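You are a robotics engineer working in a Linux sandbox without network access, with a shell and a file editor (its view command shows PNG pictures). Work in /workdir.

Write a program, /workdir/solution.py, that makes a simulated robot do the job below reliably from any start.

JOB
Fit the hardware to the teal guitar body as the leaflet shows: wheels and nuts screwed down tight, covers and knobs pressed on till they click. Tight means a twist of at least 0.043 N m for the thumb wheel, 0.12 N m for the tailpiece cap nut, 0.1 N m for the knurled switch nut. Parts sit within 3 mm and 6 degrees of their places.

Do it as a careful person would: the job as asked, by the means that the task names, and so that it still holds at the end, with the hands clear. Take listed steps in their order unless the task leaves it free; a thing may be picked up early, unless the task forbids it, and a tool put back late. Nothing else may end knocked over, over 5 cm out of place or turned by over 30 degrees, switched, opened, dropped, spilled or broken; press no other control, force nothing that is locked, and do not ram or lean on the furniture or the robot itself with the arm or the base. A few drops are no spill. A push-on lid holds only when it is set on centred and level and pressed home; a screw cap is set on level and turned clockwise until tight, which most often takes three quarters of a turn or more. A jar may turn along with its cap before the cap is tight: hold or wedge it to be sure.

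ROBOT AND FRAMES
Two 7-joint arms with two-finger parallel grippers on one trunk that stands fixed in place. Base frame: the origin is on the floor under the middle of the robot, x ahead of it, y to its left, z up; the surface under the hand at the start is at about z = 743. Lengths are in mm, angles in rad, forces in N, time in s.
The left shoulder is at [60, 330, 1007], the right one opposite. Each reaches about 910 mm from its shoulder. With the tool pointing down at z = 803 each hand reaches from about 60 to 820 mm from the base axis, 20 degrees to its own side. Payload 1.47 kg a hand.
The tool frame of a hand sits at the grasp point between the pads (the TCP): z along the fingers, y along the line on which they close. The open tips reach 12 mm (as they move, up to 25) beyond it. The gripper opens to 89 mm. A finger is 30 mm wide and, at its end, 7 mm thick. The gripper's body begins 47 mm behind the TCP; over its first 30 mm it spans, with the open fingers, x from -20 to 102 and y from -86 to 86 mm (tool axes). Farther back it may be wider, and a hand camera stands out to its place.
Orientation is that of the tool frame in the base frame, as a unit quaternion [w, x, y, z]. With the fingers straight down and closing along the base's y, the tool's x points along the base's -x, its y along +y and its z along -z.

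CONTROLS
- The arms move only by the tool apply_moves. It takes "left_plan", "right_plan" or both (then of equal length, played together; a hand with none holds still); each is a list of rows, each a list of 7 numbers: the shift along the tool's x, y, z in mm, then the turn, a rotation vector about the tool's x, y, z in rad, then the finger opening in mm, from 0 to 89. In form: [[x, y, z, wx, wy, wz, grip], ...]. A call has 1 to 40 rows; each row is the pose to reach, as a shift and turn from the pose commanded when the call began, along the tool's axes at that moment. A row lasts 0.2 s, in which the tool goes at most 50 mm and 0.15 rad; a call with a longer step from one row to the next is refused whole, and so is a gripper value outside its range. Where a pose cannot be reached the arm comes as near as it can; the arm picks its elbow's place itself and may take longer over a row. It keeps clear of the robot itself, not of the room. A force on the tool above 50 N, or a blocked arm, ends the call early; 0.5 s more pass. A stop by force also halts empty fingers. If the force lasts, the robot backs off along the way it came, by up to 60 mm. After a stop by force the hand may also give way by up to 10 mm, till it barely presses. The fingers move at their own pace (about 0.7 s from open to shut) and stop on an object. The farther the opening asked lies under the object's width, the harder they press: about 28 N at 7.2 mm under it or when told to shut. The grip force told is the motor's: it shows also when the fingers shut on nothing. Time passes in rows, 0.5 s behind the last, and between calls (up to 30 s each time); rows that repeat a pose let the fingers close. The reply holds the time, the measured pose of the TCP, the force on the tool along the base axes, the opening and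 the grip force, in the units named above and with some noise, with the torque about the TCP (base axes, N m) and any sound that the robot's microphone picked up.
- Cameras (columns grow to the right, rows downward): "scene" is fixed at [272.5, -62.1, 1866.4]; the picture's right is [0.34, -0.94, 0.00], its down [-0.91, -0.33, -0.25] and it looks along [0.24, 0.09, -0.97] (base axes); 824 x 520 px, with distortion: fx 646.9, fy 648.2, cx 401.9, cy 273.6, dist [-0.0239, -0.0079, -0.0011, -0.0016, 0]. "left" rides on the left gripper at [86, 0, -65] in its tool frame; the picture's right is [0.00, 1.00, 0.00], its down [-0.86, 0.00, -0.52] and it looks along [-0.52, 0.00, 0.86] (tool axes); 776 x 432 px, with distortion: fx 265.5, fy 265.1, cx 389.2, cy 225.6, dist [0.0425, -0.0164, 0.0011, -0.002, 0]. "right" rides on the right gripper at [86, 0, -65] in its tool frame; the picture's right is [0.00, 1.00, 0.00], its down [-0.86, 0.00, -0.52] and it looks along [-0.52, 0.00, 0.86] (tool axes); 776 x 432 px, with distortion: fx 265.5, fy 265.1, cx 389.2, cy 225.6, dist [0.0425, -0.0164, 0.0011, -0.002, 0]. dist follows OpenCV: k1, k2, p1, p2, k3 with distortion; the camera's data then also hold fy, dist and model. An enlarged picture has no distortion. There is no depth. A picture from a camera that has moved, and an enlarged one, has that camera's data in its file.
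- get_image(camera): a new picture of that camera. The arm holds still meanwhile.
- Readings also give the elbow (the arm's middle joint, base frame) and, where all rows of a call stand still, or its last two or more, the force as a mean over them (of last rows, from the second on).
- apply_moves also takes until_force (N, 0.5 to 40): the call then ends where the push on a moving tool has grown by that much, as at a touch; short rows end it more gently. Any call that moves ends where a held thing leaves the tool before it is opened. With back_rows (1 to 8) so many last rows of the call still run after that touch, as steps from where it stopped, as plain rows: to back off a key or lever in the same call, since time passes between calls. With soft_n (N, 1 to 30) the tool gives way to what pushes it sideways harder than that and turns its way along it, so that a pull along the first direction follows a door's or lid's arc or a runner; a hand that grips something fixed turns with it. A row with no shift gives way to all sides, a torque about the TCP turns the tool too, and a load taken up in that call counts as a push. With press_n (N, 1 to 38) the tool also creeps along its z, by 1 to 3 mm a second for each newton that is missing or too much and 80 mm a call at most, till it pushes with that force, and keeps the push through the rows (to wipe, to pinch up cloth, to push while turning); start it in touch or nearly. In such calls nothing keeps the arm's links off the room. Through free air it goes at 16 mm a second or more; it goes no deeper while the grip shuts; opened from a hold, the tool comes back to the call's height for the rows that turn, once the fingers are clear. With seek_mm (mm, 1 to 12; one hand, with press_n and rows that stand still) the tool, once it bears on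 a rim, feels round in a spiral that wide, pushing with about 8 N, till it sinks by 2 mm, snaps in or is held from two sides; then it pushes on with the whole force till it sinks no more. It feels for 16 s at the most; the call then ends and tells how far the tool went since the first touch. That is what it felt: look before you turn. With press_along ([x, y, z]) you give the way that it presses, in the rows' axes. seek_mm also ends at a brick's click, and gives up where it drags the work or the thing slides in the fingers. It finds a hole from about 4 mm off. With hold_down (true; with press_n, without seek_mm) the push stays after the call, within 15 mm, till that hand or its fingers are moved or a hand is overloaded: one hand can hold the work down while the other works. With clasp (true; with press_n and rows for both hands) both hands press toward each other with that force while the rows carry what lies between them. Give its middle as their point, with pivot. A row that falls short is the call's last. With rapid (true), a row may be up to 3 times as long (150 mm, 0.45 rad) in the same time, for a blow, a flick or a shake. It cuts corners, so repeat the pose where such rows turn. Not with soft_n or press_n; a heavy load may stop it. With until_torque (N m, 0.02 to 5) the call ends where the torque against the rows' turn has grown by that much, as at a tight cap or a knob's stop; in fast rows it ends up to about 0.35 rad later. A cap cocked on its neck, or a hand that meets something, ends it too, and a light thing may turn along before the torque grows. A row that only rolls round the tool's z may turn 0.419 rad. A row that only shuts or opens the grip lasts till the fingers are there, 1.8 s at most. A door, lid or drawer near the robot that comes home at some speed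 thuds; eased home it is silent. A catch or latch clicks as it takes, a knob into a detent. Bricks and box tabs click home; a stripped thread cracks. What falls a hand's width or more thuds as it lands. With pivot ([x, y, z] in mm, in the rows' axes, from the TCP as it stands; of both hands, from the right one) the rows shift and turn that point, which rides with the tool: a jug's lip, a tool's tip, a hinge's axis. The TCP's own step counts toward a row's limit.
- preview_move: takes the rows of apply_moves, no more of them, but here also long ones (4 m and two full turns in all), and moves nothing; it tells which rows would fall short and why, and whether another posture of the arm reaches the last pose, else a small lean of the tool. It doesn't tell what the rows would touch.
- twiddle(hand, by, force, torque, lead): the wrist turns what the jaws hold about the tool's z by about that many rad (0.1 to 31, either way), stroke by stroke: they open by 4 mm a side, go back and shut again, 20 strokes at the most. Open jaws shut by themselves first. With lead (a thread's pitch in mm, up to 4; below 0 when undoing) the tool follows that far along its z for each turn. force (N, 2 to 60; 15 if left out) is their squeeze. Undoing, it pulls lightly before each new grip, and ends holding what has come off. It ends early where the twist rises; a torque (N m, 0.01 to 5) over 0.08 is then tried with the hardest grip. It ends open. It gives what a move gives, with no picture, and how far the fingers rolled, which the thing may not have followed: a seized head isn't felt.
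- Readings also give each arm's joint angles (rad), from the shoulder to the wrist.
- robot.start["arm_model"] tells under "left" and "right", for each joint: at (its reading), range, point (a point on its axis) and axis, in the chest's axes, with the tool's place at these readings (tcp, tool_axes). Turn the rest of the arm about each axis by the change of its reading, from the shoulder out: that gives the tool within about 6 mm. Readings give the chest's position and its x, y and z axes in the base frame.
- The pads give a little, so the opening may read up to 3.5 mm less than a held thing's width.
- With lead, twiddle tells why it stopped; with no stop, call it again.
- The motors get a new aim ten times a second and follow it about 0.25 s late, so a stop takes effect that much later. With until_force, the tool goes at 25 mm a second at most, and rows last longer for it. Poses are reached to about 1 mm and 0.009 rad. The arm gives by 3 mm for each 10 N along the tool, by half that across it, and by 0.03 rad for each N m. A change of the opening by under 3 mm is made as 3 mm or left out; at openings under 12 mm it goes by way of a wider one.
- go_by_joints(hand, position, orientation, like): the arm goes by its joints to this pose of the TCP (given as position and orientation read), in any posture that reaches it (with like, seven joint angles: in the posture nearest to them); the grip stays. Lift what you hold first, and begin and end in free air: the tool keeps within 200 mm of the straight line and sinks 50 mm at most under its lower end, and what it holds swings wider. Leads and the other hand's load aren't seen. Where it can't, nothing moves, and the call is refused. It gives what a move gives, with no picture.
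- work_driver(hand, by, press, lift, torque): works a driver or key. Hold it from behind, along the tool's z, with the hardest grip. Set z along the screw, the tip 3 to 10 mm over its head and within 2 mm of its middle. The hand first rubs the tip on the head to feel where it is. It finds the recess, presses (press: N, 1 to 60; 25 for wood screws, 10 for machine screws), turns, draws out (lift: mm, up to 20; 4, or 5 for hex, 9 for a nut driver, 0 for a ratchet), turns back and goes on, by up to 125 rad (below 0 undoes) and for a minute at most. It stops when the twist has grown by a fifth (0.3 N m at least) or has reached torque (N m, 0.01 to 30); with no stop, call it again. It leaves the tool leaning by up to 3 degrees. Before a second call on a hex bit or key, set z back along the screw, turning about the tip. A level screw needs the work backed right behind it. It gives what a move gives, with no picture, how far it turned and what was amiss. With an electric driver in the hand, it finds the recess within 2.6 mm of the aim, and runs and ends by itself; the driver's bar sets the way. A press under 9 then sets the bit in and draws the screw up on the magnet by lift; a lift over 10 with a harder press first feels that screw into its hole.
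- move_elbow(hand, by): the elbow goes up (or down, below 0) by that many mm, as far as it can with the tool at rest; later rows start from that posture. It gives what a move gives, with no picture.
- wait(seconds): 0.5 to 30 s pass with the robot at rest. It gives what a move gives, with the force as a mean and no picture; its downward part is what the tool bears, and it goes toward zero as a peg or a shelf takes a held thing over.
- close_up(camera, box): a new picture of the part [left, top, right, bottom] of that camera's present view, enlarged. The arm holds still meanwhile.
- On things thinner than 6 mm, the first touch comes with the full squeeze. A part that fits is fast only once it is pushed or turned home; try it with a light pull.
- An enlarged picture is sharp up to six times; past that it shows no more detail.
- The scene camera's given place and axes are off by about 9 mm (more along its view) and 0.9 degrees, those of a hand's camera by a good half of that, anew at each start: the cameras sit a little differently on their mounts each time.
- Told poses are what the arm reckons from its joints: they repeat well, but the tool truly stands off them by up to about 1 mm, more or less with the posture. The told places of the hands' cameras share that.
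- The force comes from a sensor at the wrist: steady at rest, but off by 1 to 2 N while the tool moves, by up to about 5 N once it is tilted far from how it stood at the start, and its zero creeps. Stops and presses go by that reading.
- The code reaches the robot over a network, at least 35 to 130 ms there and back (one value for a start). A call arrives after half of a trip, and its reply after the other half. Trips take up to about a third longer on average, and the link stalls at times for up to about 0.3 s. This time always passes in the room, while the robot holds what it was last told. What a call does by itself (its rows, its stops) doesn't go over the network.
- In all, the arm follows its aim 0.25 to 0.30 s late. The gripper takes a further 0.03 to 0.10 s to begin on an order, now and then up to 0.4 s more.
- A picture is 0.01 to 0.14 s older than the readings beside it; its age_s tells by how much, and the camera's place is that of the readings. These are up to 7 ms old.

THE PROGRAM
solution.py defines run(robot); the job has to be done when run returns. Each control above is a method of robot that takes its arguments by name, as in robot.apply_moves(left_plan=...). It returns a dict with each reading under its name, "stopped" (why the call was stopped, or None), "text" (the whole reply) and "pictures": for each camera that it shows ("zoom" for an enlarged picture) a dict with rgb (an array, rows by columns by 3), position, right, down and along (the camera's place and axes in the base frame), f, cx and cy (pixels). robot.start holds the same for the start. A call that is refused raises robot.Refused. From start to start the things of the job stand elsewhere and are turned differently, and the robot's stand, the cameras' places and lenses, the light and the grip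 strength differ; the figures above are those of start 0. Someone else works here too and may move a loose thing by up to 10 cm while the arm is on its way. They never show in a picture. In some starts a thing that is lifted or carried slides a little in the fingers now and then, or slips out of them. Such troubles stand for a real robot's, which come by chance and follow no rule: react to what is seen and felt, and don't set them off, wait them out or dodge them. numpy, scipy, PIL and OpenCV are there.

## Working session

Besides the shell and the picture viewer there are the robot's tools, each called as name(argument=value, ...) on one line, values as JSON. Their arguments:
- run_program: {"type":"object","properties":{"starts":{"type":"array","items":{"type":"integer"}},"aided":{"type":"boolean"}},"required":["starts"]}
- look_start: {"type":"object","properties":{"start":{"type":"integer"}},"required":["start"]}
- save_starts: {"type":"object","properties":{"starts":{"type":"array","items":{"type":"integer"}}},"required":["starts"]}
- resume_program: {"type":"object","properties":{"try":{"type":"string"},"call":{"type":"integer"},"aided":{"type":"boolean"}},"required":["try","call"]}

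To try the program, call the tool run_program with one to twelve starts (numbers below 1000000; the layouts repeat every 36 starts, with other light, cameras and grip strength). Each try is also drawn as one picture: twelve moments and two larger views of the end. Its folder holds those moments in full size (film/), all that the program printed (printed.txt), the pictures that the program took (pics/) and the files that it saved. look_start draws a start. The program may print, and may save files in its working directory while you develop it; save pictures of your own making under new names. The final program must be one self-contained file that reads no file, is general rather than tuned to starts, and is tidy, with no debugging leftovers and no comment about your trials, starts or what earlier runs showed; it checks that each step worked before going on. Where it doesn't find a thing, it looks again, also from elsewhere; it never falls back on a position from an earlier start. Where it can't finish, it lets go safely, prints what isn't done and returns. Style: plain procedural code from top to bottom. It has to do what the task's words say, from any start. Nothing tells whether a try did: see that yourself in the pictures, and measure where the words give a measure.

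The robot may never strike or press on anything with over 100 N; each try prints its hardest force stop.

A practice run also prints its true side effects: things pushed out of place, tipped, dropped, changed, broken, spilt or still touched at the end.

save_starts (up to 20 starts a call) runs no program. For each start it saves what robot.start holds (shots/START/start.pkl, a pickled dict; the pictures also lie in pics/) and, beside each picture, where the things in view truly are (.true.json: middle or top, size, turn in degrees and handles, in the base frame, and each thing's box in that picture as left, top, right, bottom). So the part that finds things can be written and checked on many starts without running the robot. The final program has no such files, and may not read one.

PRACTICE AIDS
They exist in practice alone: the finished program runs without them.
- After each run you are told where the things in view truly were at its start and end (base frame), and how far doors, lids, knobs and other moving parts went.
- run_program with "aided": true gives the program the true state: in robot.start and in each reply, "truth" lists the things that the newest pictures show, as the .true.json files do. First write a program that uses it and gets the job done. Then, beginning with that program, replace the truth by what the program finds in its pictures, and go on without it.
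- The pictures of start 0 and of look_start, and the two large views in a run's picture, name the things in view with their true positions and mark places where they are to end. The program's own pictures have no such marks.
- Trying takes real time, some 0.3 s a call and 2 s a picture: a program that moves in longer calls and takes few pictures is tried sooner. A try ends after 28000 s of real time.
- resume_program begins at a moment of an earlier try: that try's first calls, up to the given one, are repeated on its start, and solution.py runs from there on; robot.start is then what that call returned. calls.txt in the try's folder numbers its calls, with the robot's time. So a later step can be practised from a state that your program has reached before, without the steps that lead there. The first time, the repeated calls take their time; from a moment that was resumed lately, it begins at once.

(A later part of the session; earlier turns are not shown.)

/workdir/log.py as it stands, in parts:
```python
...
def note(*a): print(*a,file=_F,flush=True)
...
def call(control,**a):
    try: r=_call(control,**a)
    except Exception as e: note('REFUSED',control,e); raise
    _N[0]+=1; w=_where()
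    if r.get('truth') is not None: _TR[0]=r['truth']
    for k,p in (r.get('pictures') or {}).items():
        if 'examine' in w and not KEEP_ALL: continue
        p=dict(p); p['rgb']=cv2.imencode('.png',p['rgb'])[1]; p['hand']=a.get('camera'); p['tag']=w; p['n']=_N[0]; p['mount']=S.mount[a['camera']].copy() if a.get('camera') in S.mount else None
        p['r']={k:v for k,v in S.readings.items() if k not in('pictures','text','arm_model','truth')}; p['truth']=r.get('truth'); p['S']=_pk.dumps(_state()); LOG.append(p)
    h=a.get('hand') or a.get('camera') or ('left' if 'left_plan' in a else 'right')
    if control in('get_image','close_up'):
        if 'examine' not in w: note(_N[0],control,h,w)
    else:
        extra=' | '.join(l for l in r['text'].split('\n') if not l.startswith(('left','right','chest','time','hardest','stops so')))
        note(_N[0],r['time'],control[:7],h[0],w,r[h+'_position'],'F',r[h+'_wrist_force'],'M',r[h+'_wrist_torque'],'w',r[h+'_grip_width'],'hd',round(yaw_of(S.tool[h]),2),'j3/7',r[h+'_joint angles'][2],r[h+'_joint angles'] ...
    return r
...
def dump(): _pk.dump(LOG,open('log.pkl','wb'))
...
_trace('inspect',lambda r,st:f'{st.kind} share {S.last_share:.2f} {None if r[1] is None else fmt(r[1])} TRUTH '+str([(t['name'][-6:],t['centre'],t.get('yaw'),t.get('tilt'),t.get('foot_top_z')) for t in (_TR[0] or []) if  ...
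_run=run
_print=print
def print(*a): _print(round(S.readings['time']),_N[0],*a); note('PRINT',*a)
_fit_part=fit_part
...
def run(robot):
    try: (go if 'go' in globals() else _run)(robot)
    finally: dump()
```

run_program(starts=[0,1,2,3,4,5,6,7], aided=true)

```text
start 0: the program crashed; ended at 6 s after 1 calls; force stops 0; side effects: none; picture: runs/023_start0/film.png
truly, at the start (base frame, mm): saddle bridge middle [675.0, 356.0, 746.0], turned -106.0 degrees; tailpiece middle [629.0, 266.0, 746.0], turned -143.0 degrees; switch ring middle [543.0, 283.0, 756.0], turned -97.0 degrees; soapbar pickup middle [354.0, -321.0, 751.0], turned -94.0 degrees; soapbar pickup middle [491.0, -335.0, 751.0], turned -102.0 degrees; knurled switch nut middle [537.0, 233.0, 756.0], turned -97.0 degrees; soapbar cover middle [556.0, 380.0, 747.0], turned -77.0 degrees; thumb wheel middle [697.0, 200.0, 743.0], turned 56.0 degrees; tailpiece cap nut middle [391.0, 240.0, 747.0], turned 170.0 degrees; soapbar cover middle [678.0, -356.0, 747.0], turned -79.0 degrees; thumb wheel middle [297.0, -65.0, 743.0], turned -63.0 degrees; tailpiece cap nut middle [759.0, 183.0, 747.0], turned 177.0 degrees; gold knob middle [434.0, 370.0, 747.0], turned 65.0 degrees; black knob middle [383.0, 291.0, 747.0], turned -74.0 degrees; gold knob middle [333.0, 271.0, 747.0], turned -149.0 degrees; black knob middle [322.0, 335.0, 747.0], turned 23.0 degrees
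truly, at the end (base frame, mm): saddle bridge middle [675.0, 356.0, 746.0], turned -106.0 degrees; tailpiece middle [629.0, 266.0, 746.0], turned -143.0 degrees; switch ring middle [543.0, 283.0, 756.0], turned -97.0 degrees; soapbar pickup middle [354.0, -321.0, 751.0], turned -94.0 degrees; soapbar pickup middle [491.0, -335.0, 751.0], turned -102.0 degrees; knurled switch nut middle [537.0, 233.0, 756.0], turned -97.0 degrees; soapbar cover middle [556.0, 380.0, 747.0], turned -77.0 degrees; thumb wheel middle [697.0, 200.0, 743.0], turned 56.0 degrees; tailpiece cap nut middle [391.0, 240.0, 747.0], turned 170.0 degrees; soapbar cover middle [678.0, -356.0, 747.0], turned -79.0 degrees; thumb wheel middle [297.0, -65.0, 743.0], turned -63.0 degrees; tailpiece cap nut middle [759.0, 183.0, 747.0], turned 177.0 degrees; gold knob middle [434.0, 370.0, 747.0], turned 65.0 degrees; black knob middle [383.0, 291.0, 747.0], turned -74.0 degrees; gold knob middle [333.0, 271.0, 747.0], turned -149.0 degrees; black knob middle [322.0, 335.0, 747.0], turned 23.0 degrees
Traceback (most recent call last):
  File "solution.py", line 1738, in run
    try: (go if 'go' in globals() else _run)(robot)
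         ~~~~~~~~~~~~~~~~~~~~~~~~~~~~~~~~~~~^^^^^^^
  File "solution.py", line 1742, in go
    begin(robot); get_bearings()
                  ~~~~~~~~~~~~^^
  File "solution.py", line 1586, in get_bearings
    calibrate(hand)
    ~~~~~~~~~^^^^^^
  File "solution.py", line 945, in calibrate
    use(hand)
    ~~~^^^^^^
  File "solution.py", line 892, in use
    park(other(hand))
    ~~~~^^^^^^^^^^^^^
  File "solution.py", line 884, in park
    travel(hand, any_heading(hand, place))
    ~~~~~~^^^^^^^^^^^^^^^^^^^^^^^^^^^^^^^^
  File "solution.py", line 856, in travel
    reply = play(hand, ascent + onward + [goal] * 2)
  File "solution.py", line 587, in play
    reply = call("apply_moves", **{hand + "_plan": rows}, **options)
  File "solution.py", line 1701, in call
    note(_N[0],r['time'],control[:7],h[0],w,r[h+'_position'],'F',r[h+'_wrist_force'],'M',r[h+'_wrist_torque'],'w',r[h+'_grip_width'],'hd',round(yaw_of(S.tool[h]),2),'j3/7',r[h+'_joint angles'][2],r[h+'_joint angles'][6],'gap',round(wall_gap(*arm_at('left',joint_angles('left'))[:2])),extra.replace('the force on the tool changed by as much as was asked; the commanded pose now lies on the row\'s line, as far along as the tool got','TOUCH'))
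    ~~~~^^^^^^^^^^^^^^^^^^^^^^^^^^^^^^^^^^^^^^^^^^^^^^^^^^^^^^^^^^^^^^^^^^^^^^^^^^^^^^^^^^^^^^^^^^^^^^^^^^^^^^^^^^^^^^^^^^^^^^^^^^^^^^^^^^^^^^^^^^^^^^^^^^^^^^^^^^^^^^^^^^^^^^^^^^^^^^^^^^^^^^^^^^^^^^^^^^^^^^^^^^^^^^^^^^^^^^^^^^^^^^^^^^^^^^^^^^^^^^^^^^^^^^^^^^^^^^^^^^^^^^^^^^^^^^^^^^^^^^^^^^^^^^^^^^^^^^^^^^^^^^^^^^^^^^^^^^^^^^^^^^^^^^^^^^^^^^^^^^^^^^^^^^^^^^^^^^^^^^^^^^^^^^^^^^^^^^^^^^^^^^^^^^^^^^^^^^^^^^^^^^^^^^^^^^^^^^^^^^^^^^^^^^^^^^^^^
  File "solution.py", line 1679, in note
    def note(*a): print(*a,file=_F,flush=True)
                  ~~~~~^^^^^^^^^^^^^^^^^^^^^^^
TypeError: print() got an unexpected keyword argument 'file'

start 1: the program crashed; ended at 7 s after 1 calls; force stops 0; side effects: none; picture: runs/023_start1/film.png
truly, at the start (base frame, mm): saddle bridge middle [382.0, 366.0, 746.0], turned 10.0 degrees; tailpiece middle [577.0, 226.0, 746.0], turned -5.0 degrees; switch ring middle [512.0, 256.0, 756.0], turned -82.0 degrees; soapbar pickup middle [332.0, -380.0, 751.0], turned 37.0 degrees; soapbar pickup middle [586.0, -388.0, 751.0], turned 154.0 degrees; knurled switch nut middle [519.0, 207.0, 756.0], turned -82.0 degrees; soapbar cover middle [692.0, 272.0, 747.0], turned -101.0 degrees; thumb wheel middle [353.0, 276.0, 743.0], turned -175.0 degrees; tailpiece cap nut middle [503.0, 317.0, 747.0], turned -177.0 degrees; soapbar cover middle [719.0, -367.0, 747.0], turned -172.0 degrees; thumb wheel middle [485.0, 179.0, 751.0], turned -24.0 degrees; tailpiece cap nut middle [297.0, -111.0, 747.0], turned -57.0 degrees; gold knob middle [584.0, 330.0, 747.0], turned 155.0 degrees; black knob middle [683.0, 63.0, 747.0], turned -156.0 degrees; gold knob middle [326.0, 197.0, 747.0], turned -152.0 degrees; black knob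 middle [300.0, 250.0, 747.0], turned 11.0 degrees
truly, at the end (base frame, mm): saddle bridge middle [382.0, 366.0, 746.0], turned 10.0 degrees; tailpiece middle [577.0, 226.0, 746.0], turned -5.0 degrees; switch ring middle [512.0, 256.0, 756.0], turned -82.0 degrees; soapbar pickup middle [332.0, -380.0, 751.0], turned 37.0 degrees; soapbar pickup middle [586.0, -388.0, 751.0], turned 154.0 degrees; knurled switch nut middle [519.0, 207.0, 756.0], turned -82.0 degrees; soapbar cover middle [692.0, 272.0, 747.0], turned -101.0 degrees; thumb wheel middle [353.0, 276.0, 743.0], turned -175.0 degrees; tailpiece cap nut middle [503.0, 317.0, 747.0], turned -177.0 degrees; soapbar cover middle [719.0, -367.0, 747.0], turned -172.0 degrees; thumb wheel middle [485.0, 179.0, 751.0], turned -24.0 degrees; tailpiece cap nut middle [297.0, -111.0, 747.0], turned -57.0 degrees; gold knob middle [584.0, 330.0, 747.0], turned 155.0 degrees; black knob middle [683.0, 63.0, 747.0], turned -156.0 degrees; gold knob middle [326.0, 197.0, 747.0], turned -152.0 degrees; black knob middle [300.0, 250.0, 747.0], turned 11.0 degrees
Traceback (most recent call last):
  File "solution.py", line 1738, in run
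    try: (go if 'go' in globals() else _run)(robot)
         ~~~~~~~~~~~~~~~~~~~~~~~~~~~~~~~~~~~^^^^^^^
  File "solution.py", line 1742, in go
    begin(robot); get_bearings()
                  ~~~~~~~~~~~~^^
  File "solution.py", line 1586, in get_bearings
    calibrate(hand)
    ~~~~~~~~~^^^^^^
  File "solution.py", line 945, in calibrate
    use(hand)
    ~~~^^^^^^
  File "solution.py", line 892, in use
    park(other(hand))
    ~~~~^^^^^^^^^^^^^
  File "solution.py", line 884, in park
    travel(hand, any_heading(hand, place))
    ~~~~~~^^^^^^^^^^^^^^^^^^^^^^^^^^^^^^^^
  File "solution.py", line 856, in travel
    reply = play(hand, ascent + onward + [goal] * 2)
  File "solution.py", line 587, in play
    reply = call("apply_moves", **{hand + "_plan": rows}, **options)
  File "solution.py", line 1701, in call
    note(_N[0],r['time'],control[:7],h[0],w,r[h+'_position'],'F',r[h+'_wrist_force'],'M',r[h+'_wrist_torque'],'w',r[h+'_grip_width'],'hd',round(yaw_of(S.tool[h]),2),'j3/7',r[h+'_joint angles'][2],r[h+'_joint angles'][6],'gap',round(wall_gap(*arm_at('left',joint_angles('left'))[:2])),extra.replace('the force on the tool changed by as much as was asked; the commanded pose now lies on the row\'s line, as far along as the tool got','TOUCH'))
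    ~~~~^^^^^^^^^^^^^^^^^^^^^^^^^^^^^^^^^^^^^^^^^^^^^^^^^^^^^^^^^^^^^^^^^^^^^^^^^^^^^^^^^^^^^^^^^^^^^^^^^^^^^^^^^^^^^^^^^^^^^^^^^^^^^^^^^^^^^^^^^^^^^^^^^^^^^^^^^^^^^^^^^^^^^^^^^^^^^^^^^^^^^^^^^^^^^^^^^^^^^^^^^^^^^^^^^^^^^^^^^^^^^^^^^^^^^^^^^^^^^^^^^^^^^^^^^^^^^^^^^^^^^^^^^^^^^^^^^^^^^^^^^^^^^^^^^^^^^^^^^^^^^^^^^^^^^^^^^^^^^^^^^^^^^^^^^^^^^^^^^^^^^^^^^^^^^^^^^^^^^^^^^^^^^^^^^^^^^^^^^^^^^^^^^^^^^^^^^^^^^^^^^^^^^^^^^^^^^^^^^^^^^^^^^^^^^^^^^
  File "solution.py", line 1679, in note
    def note(*a): print(*a,file=_F,flush=True)
                  ~~~~~^^^^^^^^^^^^^^^^^^^^^^^
TypeError: print() got an unexpected keyword argument 'file'

start 2: the program crashed; ended at 6 s after 1 calls; force stops 0; side effects: none; picture: runs/023_start2/film.png
truly, at the start (base frame, mm): saddle bridge middle [544.0, 213.0, 746.0], turned 1.0 degrees; tailpiece middle [671.0, 61.0, 746.0], turned 1.0 degrees; switch ring middle [458.0, 250.0, 756.0], turned -91.0 degrees; soapbar pickup middle [304.0, -396.0, 751.0], turned -82.0 degrees; soapbar pickup middle [425.0, -379.0, 751.0], turned -85.0 degrees; knurled switch nut middle [457.0, 200.0, 756.0], turned -91.0 degrees; soapbar cover middle [737.0, 158.0, 747.0], turned -15.0 degrees; thumb wheel middle [459.0, 150.0, 743.0], turned 143.0 degrees; tailpiece cap nut middle [305.0, 239.0, 747.0], turned -106.0 degrees; soapbar cover middle [610.0, -383.0, 747.0], turned -73.0 degrees; thumb wheel middle [304.0, 320.0, 743.0], turned -26.0 degrees; tailpiece cap nut middle [526.0, 369.0, 747.0], turned 137.0 degrees; gold knob middle [354.0, 309.0, 747.0], turned 84.0 degrees; black knob middle [556.0, 318.0, 747.0], turned -167.0 degrees; gold knob middle [265.0, 192.0, 747.0], turned 171.0 degrees; black knob middle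 [312.0, 199.0, 747.0], turned -9.0 degrees
truly, at the end (base frame, mm): saddle bridge middle [544.0, 213.0, 746.0], turned 1.0 degrees; tailpiece middle [671.0, 61.0, 746.0], turned 1.0 degrees; switch ring middle [458.0, 250.0, 756.0], turned -91.0 degrees; soapbar pickup middle [304.0, -396.0, 751.0], turned -82.0 degrees; soapbar pickup middle [425.0, -379.0, 751.0], turned -85.0 degrees; knurled switch nut middle [457.0, 200.0, 756.0], turned -91.0 degrees; soapbar cover middle [737.0, 158.0, 747.0], turned -15.0 degrees; thumb wheel middle [459.0, 150.0, 743.0], turned 143.0 degrees; tailpiece cap nut middle [305.0, 239.0, 747.0], turned -106.0 degrees; soapbar cover middle [610.0, -383.0, 747.0], turned -73.0 degrees; thumb wheel middle [304.0, 320.0, 743.0], turned -26.0 degrees; tailpiece cap nut middle [526.0, 369.0, 747.0], turned 137.0 degrees; gold knob middle [354.0, 309.0, 747.0], turned 84.0 degrees; black knob middle [556.0, 318.0, 747.0], turned -167.0 degrees; gold knob middle [265.0, 192.0, 747.0], turned 171.0 degrees; black knob middle [312.0, 199.0, 747.0], turned -9.0 degrees
Traceback (most recent call last):
  File "solution.py", line 1738, in run
    try: (go if 'go' in globals() else _run)(robot)
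         ~~~~~~~~~~~~~~~~~~~~~~~~~~~~~~~~~~~^^^^^^^
  File "solution.py", line 1742, in go
    begin(robot); get_bearings()
                  ~~~~~~~~~~~~^^
  File "solution.py", line 1586, in get_bearings
    calibrate(hand)
    ~~~~~~~~~^^^^^^
  File "solution.py", line 945, in calibrate
    use(hand)
    ~~~^^^^^^
  File "solution.py", line 892, in use
    park(other(hand))
    ~~~~^^^^^^^^^^^^^
  File "solution.py", line 884, in park
    travel(hand, any_heading(hand, place))
    ~~~~~~^^^^^^^^^^^^^^^^^^^^^^^^^^^^^^^^
  File "solution.py", line 856, in travel
    reply = play(hand, ascent + onward + [goal] * 2)
  File "solution.py", line 587, in play
    reply = call("apply_moves", **{hand + "_plan": rows}, **options)
  File "solution.py", line 1701, in call
    note(_N[0],r['time'],control[:7],h[0],w,r[h+'_position'],'F',r[h+'_wrist_force'],'M',r[h+'_wrist_torque'],'w',r[h+'_grip_width'],'hd',round(yaw_of(S.tool[h]),2),'j3/7',r[h+'_joint angles'][2],r[h+'_joint angles'][6],'gap',round(wall_gap(*arm_at('left',joint_angles('left'))[:2])),extra.replace('the force on the tool changed by as much as was asked; the commanded pose now lies on the row\'s line, as far along as the tool got','TOUCH'))
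    ~~~~^^^^^^^^^^^^^^^^^^^^^^^^^^^^^^^^^^^^^^^^^^^^^^^^^^^^^^^^^^^^^^^^^^^^^^^^^^^^^^^^^^^^^^^^^^^^^^^^^^^^^^^^^^^^^^^^^^^^^^^^^^^^^^^^^^^^^^^^^^^^^^^^^^^^^^^^^^^^^^^^^^^^^^^^^^^^^^^^^^^^^^^^^^^^^^^^^^^^^^^^^^^^^^^^^^^^^^^^^^^^^^^^^^^^^^^^^^^^^^^^^^^^^^^^^^^^^^^^^^^^^^^^^^^^^^^^^^^^^^^^^^^^^^^^^^^^^^^^^^^^^^^^^^^^^^^^^^^^^^^^^^^^^^^^^^^^^^^^^^^^^^^^^^^^^^^^^^^^^^^^^^^^^^^^^^^^^^^^^^^^^^^^^^^^^^^^^^^^^^^^^^^^^^^^^^^^^^^^^^^^^^^^^^^^^^^^^
  File "solution.py", line 1679, in note
    def note(*a): print(*a,file=_F,flush=True)
                  ~~~~~^^^^^^^^^^^^^^^^^^^^^^^
TypeError: print() got an unexpected keyword argument 'file'

start 3: the program crashed; ended at 8 s after 1 calls; force stops 0; side effects: none; picture: runs/023_start3/film.png
truly, at the start (base frame, mm): saddle bridge middle [635.0, 209.0, 746.0], turned 9.0 degrees; tailpiece middle [656.0, 323.0, 746.0], turned -21.0 degrees; switch ring middle [577.0, 238.0, 756.0], turned -85.0 degrees; soapbar pickup middle [423.0, -389.0, 751.0], turned -81.0 degrees; soapbar pickup middle [542.0, -389.0, 751.0], turned -92.0 degrees; knurled switch nut middle [582.0, 188.0, 756.0], turned -85.0 degrees; soapbar cover middle [691.0, 209.0, 747.0], turned -12.0 degrees; thumb wheel middle [401.0, 190.0, 743.0], turned -116.0 degrees; tailpiece cap nut middle [351.0, 166.0, 747.0], turned -108.0 degrees; soapbar cover middle [766.0, -402.0, 747.0], turned -65.0 degrees; thumb wheel middle [448.0, 195.0, 743.0], turned 124.0 degrees; tailpiece cap nut middle [400.0, 242.0, 747.0], turned -99.0 degrees; gold knob middle [481.0, 306.0, 747.0], turned 147.0 degrees; black knob middle [356.0, 261.0, 747.0], turned 58.0 degrees; gold knob middle [541.0, 329.0, 747.0], turned -26.0 degrees; black knob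 middle [368.0, 321.0, 747.0], turned 141.0 degrees
truly, at the end (base frame, mm): saddle bridge middle [635.0, 209.0, 746.0], turned 9.0 degrees; tailpiece middle [656.0, 323.0, 746.0], turned -21.0 degrees; switch ring middle [577.0, 238.0, 756.0], turned -85.0 degrees; soapbar pickup middle [423.0, -389.0, 751.0], turned -81.0 degrees; soapbar pickup middle [542.0, -389.0, 751.0], turned -92.0 degrees; knurled switch nut middle [582.0, 188.0, 756.0], turned -85.0 degrees; soapbar cover middle [691.0, 209.0, 747.0], turned -12.0 degrees; thumb wheel middle [401.0, 190.0, 743.0], turned -116.0 degrees; tailpiece cap nut middle [351.0, 166.0, 747.0], turned -108.0 degrees; soapbar cover middle [766.0, -402.0, 747.0], turned -65.0 degrees; thumb wheel middle [448.0, 195.0, 743.0], turned 124.0 degrees; tailpiece cap nut middle [400.0, 242.0, 747.0], turned -99.0 degrees; gold knob middle [481.0, 306.0, 747.0], turned 147.0 degrees; black knob middle [356.0, 261.0, 747.0], turned 58.0 degrees; gold knob middle [541.0, 329.0, 747.0], turned -26.0 degrees; black knob middle [368.0, 321.0, 747.0], turned 141.0 degrees
Traceback (most recent call last):
  File "solution.py", line 1738, in run
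    try: (go if 'go' in globals() else _run)(robot)
         ~~~~~~~~~~~~~~~~~~~~~~~~~~~~~~~~~~~^^^^^^^
  File "solution.py", line 1742, in go
    begin(robot); get_bearings()
                  ~~~~~~~~~~~~^^
  File "solution.py", line 1586, in get_bearings
    calibrate(hand)
    ~~~~~~~~~^^^^^^
  File "solution.py", line 945, in calibrate
    use(hand)
    ~~~^^^^^^
  File "solution.py", line 892, in use
    park(other(hand))
    ~~~~^^^^^^^^^^^^^
  File "solution.py", line 884, in park
    travel(hand, any_heading(hand, place))
    ~~~~~~^^^^^^^^^^^^^^^^^^^^^^^^^^^^^^^^
  File "solution.py", line 856, in travel
    reply = play(hand, ascent + onward + [goal] * 2)
  File "solution.py", line 587, in play
    reply = call("apply_moves", **{hand + "_plan": rows}, **options)
  File "solution.py", line 1701, in call
    note(_N[0],r['time'],control[:7],h[0],w,r[h+'_position'],'F',r[h+'_wrist_force'],'M',r[h+'_wrist_torque'],'w',r[h+'_grip_width'],'hd',round(yaw_of(S.tool[h]),2),'j3/7',r[h+'_joint angles'][2],r[h+'_joint angles'][6],'gap',round(wall_gap(*arm_at('left',joint_angles('left'))[:2])),extra.replace('the force on the tool changed by as much as was asked; the commanded pose now lies on the row\'s line, as far along as the tool got','TOUCH'))
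    ~~~~^^^^^^^^^^^^^^^^^^^^^^^^^^^^^^^^^^^^^^^^^^^^^^^^^^^^^^^^^^^^^^^^^^^^^^^^^^^^^^^^^^^^^^^^^^^^^^^^^^^^^^^^^^^^^^^^^^^^^^^^^^^^^^^^^^^^^^^^^^^^^^^^^^^^^^^^^^^^^^^^^^^^^^^^^^^^^^^^^^^^^^^^^^^^^^^^^^^^^^^^^^^^^^^^^^^^^^^^^^^^^^^^^^^^^^^^^^^^^^^^^^^^^^^^^^^^^^^^^^^^^^^^^^^^^^^^^^^^^^^^^^^^^^^^^^^^^^^^^^^^^^^^^^^^^^^^^^^^^^^^^^^^^^^^^^^^^^^^^^^^^^^^^^^^^^^^^^^^^^^^^^^^^^^^^^^^^^^^^^^^^^^^^^^^^^^^^^^^^^^^^^^^^^^^^^^^^^^^^^^^^^^^^^^^^^^^^
  File "solution.py", line 1679, in note
    def note(*a): print(*a,file=_F,flush=True)
                  ~~~~~^^^^^^^^^^^^^^^^^^^^^^^
TypeError: print() got an unexpected keyword argument 'file'

start 4: the program crashed; ended at 6 s after 1 calls; force stops 0; side effects: none; picture: runs/023_start4/film.png
truly, at the start (base frame, mm): saddle bridge middle [729.0, 242.0, 746.0], turned -158.0 degrees; tailpiece middle [446.0, 340.0, 746.0], turned 93.0 degrees; switch ring middle [571.0, 237.0, 756.0], turned -90.0 degrees; soapbar pickup middle [388.0, -395.0, 751.0], turned 126.0 degrees; soapbar pickup middle [543.0, -378.0, 751.0], turned -98.0 degrees; knurled switch nut middle [571.0, 187.0, 756.0], turned -90.0 degrees; soapbar cover middle [645.0, 373.0, 747.0], turned 1.0 degrees; thumb wheel middle [508.0, 143.0, 743.0], turned -97.0 degrees; tailpiece cap nut middle [439.0, 188.0, 747.0], turned -117.0 degrees; soapbar cover middle [673.0, -394.0, 747.0], turned -58.0 degrees; thumb wheel middle [677.0, 197.0, 743.0], turned -143.0 degrees; tailpiece cap nut middle [441.0, 381.0, 747.0], turned 47.0 degrees; gold knob middle [438.0, 291.0, 747.0], turned 130.0 degrees; black knob middle [347.0, -41.0, 747.0], turned 18.0 degrees; gold knob middle [393.0, 217.0, 747.0], turned 144.0 degrees; black knob middle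 [373.0, 285.0, 747.0], turned -150.0 degrees
truly, at the end (base frame, mm): saddle bridge middle [729.0, 242.0, 746.0], turned -158.0 degrees; tailpiece middle [446.0, 340.0, 746.0], turned 93.0 degrees; switch ring middle [571.0, 237.0, 756.0], turned -90.0 degrees; soapbar pickup middle [388.0, -395.0, 751.0], turned 126.0 degrees; soapbar pickup middle [543.0, -378.0, 751.0], turned -98.0 degrees; knurled switch nut middle [571.0, 187.0, 756.0], turned -90.0 degrees; soapbar cover middle [645.0, 373.0, 747.0], turned 1.0 degrees; thumb wheel middle [508.0, 143.0, 743.0], turned -97.0 degrees; tailpiece cap nut middle [439.0, 188.0, 747.0], turned -117.0 degrees; soapbar cover middle [673.0, -394.0, 747.0], turned -58.0 degrees; thumb wheel middle [677.0, 197.0, 743.0], turned -143.0 degrees; tailpiece cap nut middle [441.0, 381.0, 747.0], turned 47.0 degrees; gold knob middle [438.0, 291.0, 747.0], turned 130.0 degrees; black knob middle [347.0, -41.0, 747.0], turned 18.0 degrees; gold knob middle [393.0, 217.0, 747.0], turned 144.0 degrees; black knob middle [373.0, 285.0, 747.0], turned -150.0 degrees
Traceback (most recent call last):
  File "solution.py", line 1738, in run
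    try: (go if 'go' in globals() else _run)(robot)
         ~~~~~~~~~~~~~~~~~~~~~~~~~~~~~~~~~~~^^^^^^^
  File "solution.py", line 1742, in go
    begin(robot); get_bearings()
                  ~~~~~~~~~~~~^^
  File "solution.py", line 1586, in get_bearings
    calibrate(hand)
    ~~~~~~~~~^^^^^^
  File "solution.py", line 945, in calibrate
    use(hand)
    ~~~^^^^^^
  File "solution.py", line 892, in use
    park(other(hand))
    ~~~~^^^^^^^^^^^^^
  File "solution.py", line 884, in park
    travel(hand, any_heading(hand, place))
    ~~~~~~^^^^^^^^^^^^^^^^^^^^^^^^^^^^^^^^
  File "solution.py", line 856, in travel
    reply = play(hand, ascent + onward + [goal] * 2)
  File "solution.py", line 587, in play
    reply = call("apply_moves", **{hand + "_plan": rows}, **options)
  File "solution.py", line 1701, in call
    note(_N[0],r['time'],control[:7],h[0],w,r[h+'_position'],'F',r[h+'_wrist_force'],'M',r[h+'_wrist_torque'],'w',r[h+'_grip_width'],'hd',round(yaw_of(S.tool[h]),2),'j3/7',r[h+'_joint angles'][2],r[h+'_joint angles'][6],'gap',round(wall_gap(*arm_at('left',joint_angles('left'))[:2])),extra.replace('the force on the tool changed by as much as was asked; the commanded pose now lies on the row\'s line, as far along as the tool got','TOUCH'))
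    ~~~~^^^^^^^^^^^^^^^^^^^^^^^^^^^^^^^^^^^^^^^^^^^^^^^^^^^^^^^^^^^^^^^^^^^^^^^^^^^^^^^^^^^^^^^^^^^^^^^^^^^^^^^^^^^^^^^^^^^^^^^^^^^^^^^^^^^^^^^^^^^^^^^^^^^^^^^^^^^^^^^^^^^^^^^^^^^^^^^^^^^^^^^^^^^^^^^^^^^^^^^^^^^^^^^^^^^^^^^^^^^^^^^^^^^^^^^^^^^^^^^^^^^^^^^^^^^^^^^^^^^^^^^^^^^^^^^^^^^^^^^^^^^^^^^^^^^^^^^^^^^^^^^^^^^^^^^^^^^^^^^^^^^^^^^^^^^^^^^^^^^^^^^^^^^^^^^^^^^^^^^^^^^^^^^^^^^^^^^^^^^^^^^^^^^^^^^^^^^^^^^^^^^^^^^^^^^^^^^^^^^^^^^^^^^^^^^^^
  File "solution.py", line 1679, in note
    def note(*a): print(*a,file=_F,flush=True)
                  ~~~~~^^^^^^^^^^^^^^^^^^^^^^^
TypeError: print() got an unexpected keyword argument 'file'

start 5: the program crashed; ended at 6 s after 1 calls; force stops 0; side effects: none; picture: runs/023_start5/film.png
truly, at the start (base frame, mm): saddle bridge middle [634.0, 266.0, 746.0], turned -27.0 degrees; tailpiece middle [521.0, 404.0, 746.0], turned -24.0 degrees; switch ring middle [561.0, 286.0, 756.0], turned -89.0 degrees; soapbar pickup middle [425.0, -328.0, 751.0], turned 76.0 degrees; soapbar pickup middle [531.0, -331.0, 751.0], turned -91.0 degrees; knurled switch nut middle [562.0, 236.0, 756.0], turned -89.0 degrees; soapbar cover middle [749.0, 257.0, 747.0], turned 132.0 degrees; thumb wheel middle [390.0, 226.0, 743.0], turned -127.0 degrees; tailpiece cap nut middle [677.0, 345.0, 747.0], turned -37.0 degrees; soapbar cover middle [642.0, -339.0, 747.0], turned -117.0 degrees; thumb wheel middle [379.0, 267.0, 743.0], turned 22.0 degrees; tailpiece cap nut middle [772.0, 178.0, 747.0], turned 39.0 degrees; gold knob middle [429.0, 285.0, 747.0], turned 22.0 degrees; black knob middle [446.0, 360.0, 747.0], turned 63.0 degrees; gold knob middle [374.0, 345.0, 747.0], turned -156.0 degrees; black knob middle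 [652.0, 411.0, 747.0], turned -122.0 degrees
truly, at the end (base frame, mm): saddle bridge middle [634.0, 266.0, 746.0], turned -27.0 degrees; tailpiece middle [521.0, 404.0, 746.0], turned -24.0 degrees; switch ring middle [561.0, 286.0, 756.0], turned -89.0 degrees; soapbar pickup middle [425.0, -328.0, 751.0], turned 76.0 degrees; soapbar pickup middle [531.0, -331.0, 751.0], turned -91.0 degrees; knurled switch nut middle [562.0, 236.0, 756.0], turned -89.0 degrees; soapbar cover middle [749.0, 257.0, 747.0], turned 132.0 degrees; thumb wheel middle [390.0, 226.0, 743.0], turned -127.0 degrees; tailpiece cap nut middle [677.0, 345.0, 747.0], turned -37.0 degrees; soapbar cover middle [642.0, -339.0, 747.0], turned -117.0 degrees; thumb wheel middle [379.0, 267.0, 743.0], turned 22.0 degrees; tailpiece cap nut middle [772.0, 178.0, 747.0], turned 39.0 degrees; gold knob middle [429.0, 285.0, 747.0], turned 22.0 degrees; black knob middle [446.0, 360.0, 747.0], turned 63.0 degrees; gold knob middle [374.0, 345.0, 747.0], turned -156.0 degrees; black knob middle [652.0, 411.0, 747.0], turned -122.0 degrees
Traceback (most recent call last):
  File "solution.py", line 1738, in run
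    try: (go if 'go' in globals() else _run)(robot)
         ~~~~~~~~~~~~~~~~~~~~~~~~~~~~~~~~~~~^^^^^^^
  File "solution.py", line 1742, in go
    begin(robot); get_bearings()
                  ~~~~~~~~~~~~^^
  File "solution.py", line 1586, in get_bearings
    calibrate(hand)
    ~~~~~~~~~^^^^^^
  File "solution.py", line 945, in calibrate
    use(hand)
    ~~~^^^^^^
  File "solution.py", line 892, in use
    park(other(hand))
    ~~~~^^^^^^^^^^^^^
  File "solution.py", line 884, in park
    travel(hand, any_heading(hand, place))
    ~~~~~~^^^^^^^^^^^^^^^^^^^^^^^^^^^^^^^^
  File "solution.py", line 856, in travel
    reply = play(hand, ascent + onward + [goal] * 2)
  File "solution.py", line 587, in play
    reply = call("apply_moves", **{hand + "_plan": rows}, **options)
  File "solution.py", line 1701, in call
    note(_N[0],r['time'],control[:7],h[0],w,r[h+'_position'],'F',r[h+'_wrist_force'],'M',r[h+'_wrist_torque'],'w',r[h+'_grip_width'],'hd',round(yaw_of(S.tool[h]),2),'j3/7',r[h+'_joint angles'][2],r[h+'_joint angles'][6],'gap',round(wall_gap(*arm_at('left',joint_angles('left'))[:2])),extra.replace('the force on the tool changed by as much as was asked; the commanded pose now lies on the row\'s line, as far along as the tool got','TOUCH'))
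    ~~~~^^^^^^^^^^^^^^^^^^^^^^^^^^^^^^^^^^^^^^^^^^^^^^^^^^^^^^^^^^^^^^^^^^^^^^^^^^^^^^^^^^^^^^^^^^^^^^^^^^^^^^^^^^^^^^^^^^^^^^^^^^^^^^^^^^^^^^^^^^^^^^^^^^^^^^^^^^^^^^^^^^^^^^^^^^^^^^^^^^^^^^^^^^^^^^^^^^^^^^^^^^^^^^^^^^^^^^^^^^^^^^^^^^^^^^^^^^^^^^^^^^^^^^^^^^^^^^^^^^^^^^^^^^^^^^^^^^^^^^^^^^^^^^^^^^^^^^^^^^^^^^^^^^^^^^^^^^^^^^^^^^^^^^^^^^^^^^^^^^^^^^^^^^^^^^^^^^^^^^^^^^^^^^^^^^^^^^^^^^^^^^^^^^^^^^^^^^^^^^^^^^^^^^^^^^^^^^^^^^^^^^^^^^^^^^^^^
  File "solution.py", line 1679, in note
    def note(*a): print(*a,file=_F,flush=True)
                  ~~~~~^^^^^^^^^^^^^^^^^^^^^^^
TypeError: print() got an unexpected keyword argument 'file'

start 6: the program crashed; ended at 6 s after 1 calls; force stops 0; side effects: none; picture: runs/023_start6/film.png
truly, at the start (base frame, mm): saddle bridge middle [594.0, 247.0, 746.0], turned 164.0 degrees; tailpiece middle [398.0, 377.0, 746.0], turned 105.0 degrees; switch ring middle [470.0, 232.0, 756.0], turned -94.0 degrees; soapbar pickup middle [287.0, -392.0, 751.0], turned -107.0 degrees; soapbar pickup middle [416.0, -379.0, 751.0], turned -5.0 degrees; knurled switch nut middle [466.0, 182.0, 756.0], turned -94.0 degrees; soapbar cover middle [728.0, 149.0, 747.0], turned 110.0 degrees; thumb wheel middle [534.0, 205.0, 743.0], turned 126.0 degrees; tailpiece cap nut middle [379.0, 196.0, 755.0], turned -132.0 degrees; soapbar cover middle [501.0, -390.0, 747.0], turned -115.0 degrees; thumb wheel middle [534.0, 304.0, 743.0], turned 13.0 degrees; tailpiece cap nut middle [528.0, 156.0, 747.0], turned -62.0 degrees; gold knob middle [273.0, 281.0, 747.0], turned -58.0 degrees; black knob middle [264.0, 183.0, 747.0], turned -103.0 degrees; gold knob middle [318.0, 164.0, 747.0], turned -90.0 degrees; black knob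 middle [615.0, 172.0, 747.0], turned -7.0 degrees
truly, at the end (base frame, mm): saddle bridge middle [594.0, 247.0, 746.0], turned 164.0 degrees; tailpiece middle [398.0, 377.0, 746.0], turned 105.0 degrees; switch ring middle [470.0, 232.0, 756.0], turned -94.0 degrees; soapbar pickup middle [287.0, -392.0, 751.0], turned -107.0 degrees; soapbar pickup middle [416.0, -379.0, 751.0], turned -5.0 degrees; knurled switch nut middle [466.0, 182.0, 756.0], turned -94.0 degrees; soapbar cover middle [728.0, 149.0, 747.0], turned 110.0 degrees; thumb wheel middle [534.0, 205.0, 743.0], turned 126.0 degrees; tailpiece cap nut middle [379.0, 196.0, 755.0], turned -132.0 degrees; soapbar cover middle [501.0, -390.0, 747.0], turned -115.0 degrees; thumb wheel middle [534.0, 304.0, 743.0], turned 13.0 degrees; tailpiece cap nut middle [528.0, 156.0, 747.0], turned -62.0 degrees; gold knob middle [273.0, 281.0, 747.0], turned -58.0 degrees; black knob middle [264.0, 183.0, 747.0], turned -103.0 degrees; gold knob middle [318.0, 164.0, 747.0], turned -90.0 degrees; black knob middle [615.0, 172.0, 747.0], turned -7.0 degrees
Traceback (most recent call last):
  File "solution.py", line 1738, in run
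    try: (go if 'go' in globals() else _run)(robot)
         ~~~~~~~~~~~~~~~~~~~~~~~~~~~~~~~~~~~^^^^^^^
  File "solution.py", line 1742, in go
    begin(robot); get_bearings()
                  ~~~~~~~~~~~~^^
  File "solution.py", line 1586, in get_bearings
    calibrate(hand)
    ~~~~~~~~~^^^^^^
  File "solution.py", line 945, in calibrate
    use(hand)
    ~~~^^^^^^
  File "solution.py", line 892, in use
    park(other(hand))
    ~~~~^^^^^^^^^^^^^
  File "solution.py", line 884, in park
    travel(hand, any_heading(hand, place))
    ~~~~~~^^^^^^^^^^^^^^^^^^^^^^^^^^^^^^^^
  File "solution.py", line 856, in travel
    reply = play(hand, ascent + onward + [goal] * 2)
  File "solution.py", line 587, in play
    reply = call("apply_moves", **{hand + "_plan": rows}, **options)
  File "solution.py", line 1701, in call
    note(_N[0],r['time'],control[:7],h[0],w,r[h+'_position'],'F',r[h+'_wrist_force'],'M',r[h+'_wrist_torque'],'w',r[h+'_grip_width'],'hd',round(yaw_of(S.tool[h]),2),'j3/7',r[h+'_joint angles'][2],r[h+'_joint angles'][6],'gap',round(wall_gap(*arm_at('left',joint_angles('left'))[:2])),extra.replace('the force on the tool changed by as much as was asked; the commanded pose now lies on the row\'s line, as far along as the tool got','TOUCH'))
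    ~~~~^^^^^^^^^^^^^^^^^^^^^^^^^^^^^^^^^^^^^^^^^^^^^^^^^^^^^^^^^^^^^^^^^^^^^^^^^^^^^^^^^^^^^^^^^^^^^^^^^^^^^^^^^^^^^^^^^^^^^^^^^^^^^^^^^^^^^^^^^^^^^^^^^^^^^^^^^^^^^^^^^^^^^^^^^^^^^^^^^^^^^^^^^^^^^^^^^^^^^^^^^^^^^^^^^^^^^^^^^^^^^^^^^^^^^^^^^^^^^^^^^^^^^^^^^^^^^^^^^^^^^^^^^^^^^^^^^^^^^^^^^^^^^^^^^^^^^^^^^^^^^^^^^^^^^^^^^^^^^^^^^^^^^^^^^^^^^^^^^^^^^^^^^^^^^^^^^^^^^^^^^^^^^^^^^^^^^^^^^^^^^^^^^^^^^^^^^^^^^^^^^^^^^^^^^^^^^^^^^^^^^^^^^^^^^^^^^
  File "solution.py", line 1679, in note
    def note(*a): print(*a,file=_F,flush=True)
                  ~~~~~^^^^^^^^^^^^^^^^^^^^^^^
TypeError: print() got an unexpected keyword argument 'file'

start 7: the program crashed; ended at 6 s after 1 calls; force stops 0; side effects: none; picture: runs/023_start7/film.png
truly, at the start (base frame, mm): saddle bridge middle [591.0, 282.0, 746.0], turned -1.0 degrees; tailpiece middle [608.0, 378.0, 746.0], turned -88.0 degrees; switch ring middle [509.0, 286.0, 756.0], turned -85.0 degrees; soapbar pickup middle [373.0, -347.0, 751.0], turned -73.0 degrees; soapbar pickup middle [480.0, -346.0, 751.0], turned -85.0 degrees; knurled switch nut middle [513.0, 236.0, 756.0], turned -85.0 degrees; soapbar cover middle [758.0, 221.0, 747.0], turned 42.0 degrees; thumb wheel middle [313.0, 358.0, 743.0], turned -98.0 degrees; tailpiece cap nut middle [373.0, 363.0, 747.0], turned -71.0 degrees; soapbar cover middle [623.0, -336.0, 747.0], turned -83.0 degrees; thumb wheel middle [421.0, 292.0, 751.0], turned -51.0 degrees; tailpiece cap nut middle [346.0, 310.0, 747.0], turned 41.0 degrees; gold knob middle [426.0, 378.0, 747.0], turned 21.0 degrees; black knob middle [297.0, 64.0, 747.0], turned -147.0 degrees; gold knob middle [374.0, 223.0, 747.0], turned -74.0 degrees; black knob middle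 [323.0, 252.0, 747.0], turned 123.0 degrees
truly, at the end (base frame, mm): saddle bridge middle [591.0, 282.0, 746.0], turned -1.0 degrees; tailpiece middle [608.0, 378.0, 746.0], turned -88.0 degrees; switch ring middle [509.0, 286.0, 756.0], turned -85.0 degrees; soapbar pickup middle [373.0, -347.0, 751.0], turned -73.0 degrees; soapbar pickup middle [480.0, -346.0, 751.0], turned -85.0 degrees; knurled switch nut middle [513.0, 236.0, 756.0], turned -85.0 degrees; soapbar cover middle [758.0, 221.0, 747.0], turned 42.0 degrees; thumb wheel middle [313.0, 358.0, 743.0], turned -98.0 degrees; tailpiece cap nut middle [373.0, 363.0, 747.0], turned -71.0 degrees; soapbar cover middle [623.0, -336.0, 747.0], turned -83.0 degrees; thumb wheel middle [421.0, 292.0, 751.0], turned -51.0 degrees; tailpiece cap nut middle [346.0, 310.0, 747.0], turned 41.0 degrees; gold knob middle [426.0, 378.0, 747.0], turned 21.0 degrees; black knob middle [297.0, 64.0, 747.0], turned -147.0 degrees; gold knob middle [374.0, 223.0, 747.0], turned -74.0 degrees; black knob middle [323.0, 252.0, 747.0], turned 123.0 degrees
Traceback (most recent call last):
  File "solution.py", line 1738, in run
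    try: (go if 'go' in globals() else _run)(robot)
         ~~~~~~~~~~~~~~~~~~~~~~~~~~~~~~~~~~~^^^^^^^
  File "solution.py", line 1742, in go
    begin(robot); get_bearings()
                  ~~~~~~~~~~~~^^
  File "solution.py", line 1586, in get_bearings
    calibrate(hand)
    ~~~~~~~~~^^^^^^
  File "solution.py", line 945, in calibrate
    use(hand)
    ~~~^^^^^^
  File "solution.py", line 892, in use
    park(other(hand))
    ~~~~^^^^^^^^^^^^^
  File "solution.py", line 884, in park
    travel(hand, any_heading(hand, place))
    ~~~~~~^^^^^^^^^^^^^^^^^^^^^^^^^^^^^^^^
  File "solution.py", line 856, in travel
    reply = play(hand, ascent + onward + [goal] * 2)
  File "solution.py", line 587, in play
    reply = call("apply_moves", **{hand + "_plan": rows}, **options)
  File "solution.py", line 1701, in call
    note(_N[0],r['time'],control[:7],h[0],w,r[h+'_position'],'F',r[h+'_wrist_force'],'M',r[h+'_wrist_torque'],'w',r[h+'_grip_width'],'hd',round(yaw_of(S.tool[h]),2),'j3/7',r[h+'_joint angles'][2],r[h+'_joint angles'][6],'gap',round(wall_gap(*arm_at('left',joint_angles('left'))[:2])),extra.replace('the force on the tool changed by as much as was asked; the commanded pose now lies on the row\'s line, as far along as the tool got','TOUCH'))
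    ~~~~^^^^^^^^^^^^^^^^^^^^^^^^^^^^^^^^^^^^^^^^^^^^^^^^^^^^^^^^^^^^^^^^^^^^^^^^^^^^^^^^^^^^^^^^^^^^^^^^^^^^^^^^^^^^^^^^^^^^^^^^^^^^^^^^^^^^^^^^^^^^^^^^^^^^^^^^^^^^^^^^^^^^^^^^^^^^^^^^^^^^^^^^^^^^^^^^^^^^^^^^^^^^^^^^^^^^^^^^^^^^^^^^^^^^^^^^^^^^^^^^^^^^^^^^^^^^^^^^^^^^^^^^^^^^^^^^^^^^^^^^^^^^^^^^^^^^^^^^^^^^^^^^^^^^^^^^^^^^^^^^^^^^^^^^^^^^^^^^^^^^^^^^^^^^^^^^^^^^^^^^^^^^^^^^^^^^^^^^^^^^^^^^^^^^^^^^^^^^^^^^^^^^^^^^^^^^^^^^^^^^^^^^^^^^^^^^^
  File "solution.py", line 1679, in note
    def note(*a): print(*a,file=_F,flush=True)
                  ~~~~~^^^^^^^^^^^^^^^^^^^^^^^
TypeError: print() got an unexpected keyword argument 'file'
```

```bash
cd /workdir && python3 - <<'EOF'
s=open('log.py').read()
s=s.replace("def note(*a): print(*a,file=_F,flush=True)","_print=print\ndef note(*a): _print(*a,file=_F,flush=True)").replace("_run=run\n_print=print\n","_run=run\n")
s=s.replace("    finally: dump()","    except Exception as e:\n        import traceback; note(traceback.format_exc()); _print('CRASH',repr(e)[:150],[(f.name,f.lineno) for f in traceback.extract_tb(e.__traceback__)][-4:])\n    finally: dump()")
open('log.py','w').write(s)
EOF
./mk log.py e14.py
```

```text
(no output)
```

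run_program(starts=[3], aided=true)

```text
start 3: the program ran to its end; ended at 529 s after 513 calls; force stops 0; side effects: none; picture: runs/024_start3/film.png
truly, at the start (base frame, mm): saddle bridge middle [635.0, 209.0, 746.0], turned 9.0 degrees; tailpiece middle [656.0, 323.0, 746.0], turned -21.0 degrees; switch ring middle [577.0, 238.0, 756.0], turned -85.0 degrees; soapbar pickup middle [423.0, -389.0, 751.0], turned -81.0 degrees; soapbar pickup middle [542.0, -389.0, 751.0], turned -92.0 degrees; knurled switch nut middle [582.0, 188.0, 756.0], turned -85.0 degrees; soapbar cover middle [691.0, 209.0, 747.0], turned -12.0 degrees; thumb wheel middle [401.0, 190.0, 743.0], turned -116.0 degrees; tailpiece cap nut middle [351.0, 166.0, 747.0], turned -108.0 degrees; soapbar cover middle [766.0, -402.0, 747.0], turned -65.0 degrees; thumb wheel middle [448.0, 195.0, 743.0], turned 124.0 degrees; tailpiece cap nut middle [400.0, 242.0, 747.0], turned -99.0 degrees; gold knob middle [481.0, 306.0, 747.0], turned 147.0 degrees; black knob middle [356.0, 261.0, 747.0], turned 58.0 degrees; gold knob middle [541.0, 329.0, 747.0], turned -26.0 degrees; black knob middle [368.0, 321.0, 747.0], turned 141.0 degrees
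truly, at the end (base frame, mm): saddle bridge middle [635.0, 209.0, 746.0], turned 9.0 degrees; tailpiece middle [656.0, 323.0, 746.0], turned -21.0 degrees; switch ring middle [577.0, 238.0, 756.0], turned -85.0 degrees; soapbar pickup middle [585.0, 54.0, 796.0], turned -90.0 degrees; soapbar pickup middle [620.0, -385.0, 751.0], turned -91.0 degrees; knurled switch nut middle [582.0, 188.0, 756.0], turned -85.0 degrees; soapbar cover middle [544.0, -121.0, 792.0], turned -90.0 degrees; thumb wheel middle [401.0, 190.0, 743.0], turned -116.0 degrees; tailpiece cap nut middle [351.0, 166.0, 747.0], turned -108.0 degrees; soapbar cover middle [766.0, -402.0, 747.0], turned -65.0 degrees; thumb wheel middle [448.0, 195.0, 743.0], turned 124.0 degrees; tailpiece cap nut middle [400.0, 242.0, 747.0], turned -99.0 degrees; gold knob middle [481.0, 306.0, 747.0], turned 147.0 degrees; black knob middle [356.0, 261.0, 747.0], turned 58.0 degrees; gold knob middle [433.0, 28.0, 794.0], turned -75.0 degrees; black knob middle [468.0, 66.0, 794.0], turned 140.0 degrees
156 164 8 the pickup is not where it was
229 237 8 the pickup does not go on
292 302 8 the pickup does not go on
338 333 10 cover seated 0 None
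349 342   pushed 0 None
408 396 12 black knob seated 1 [-71.93, 186.13, 2.45] [-0.01, 0.013, -0.0]
490 476 13 the gold knob does not go on
525 512 13 gold knob seated 1 [-106.94, 148.0, 2.91] [0.004, 0.01, 0.0]
```

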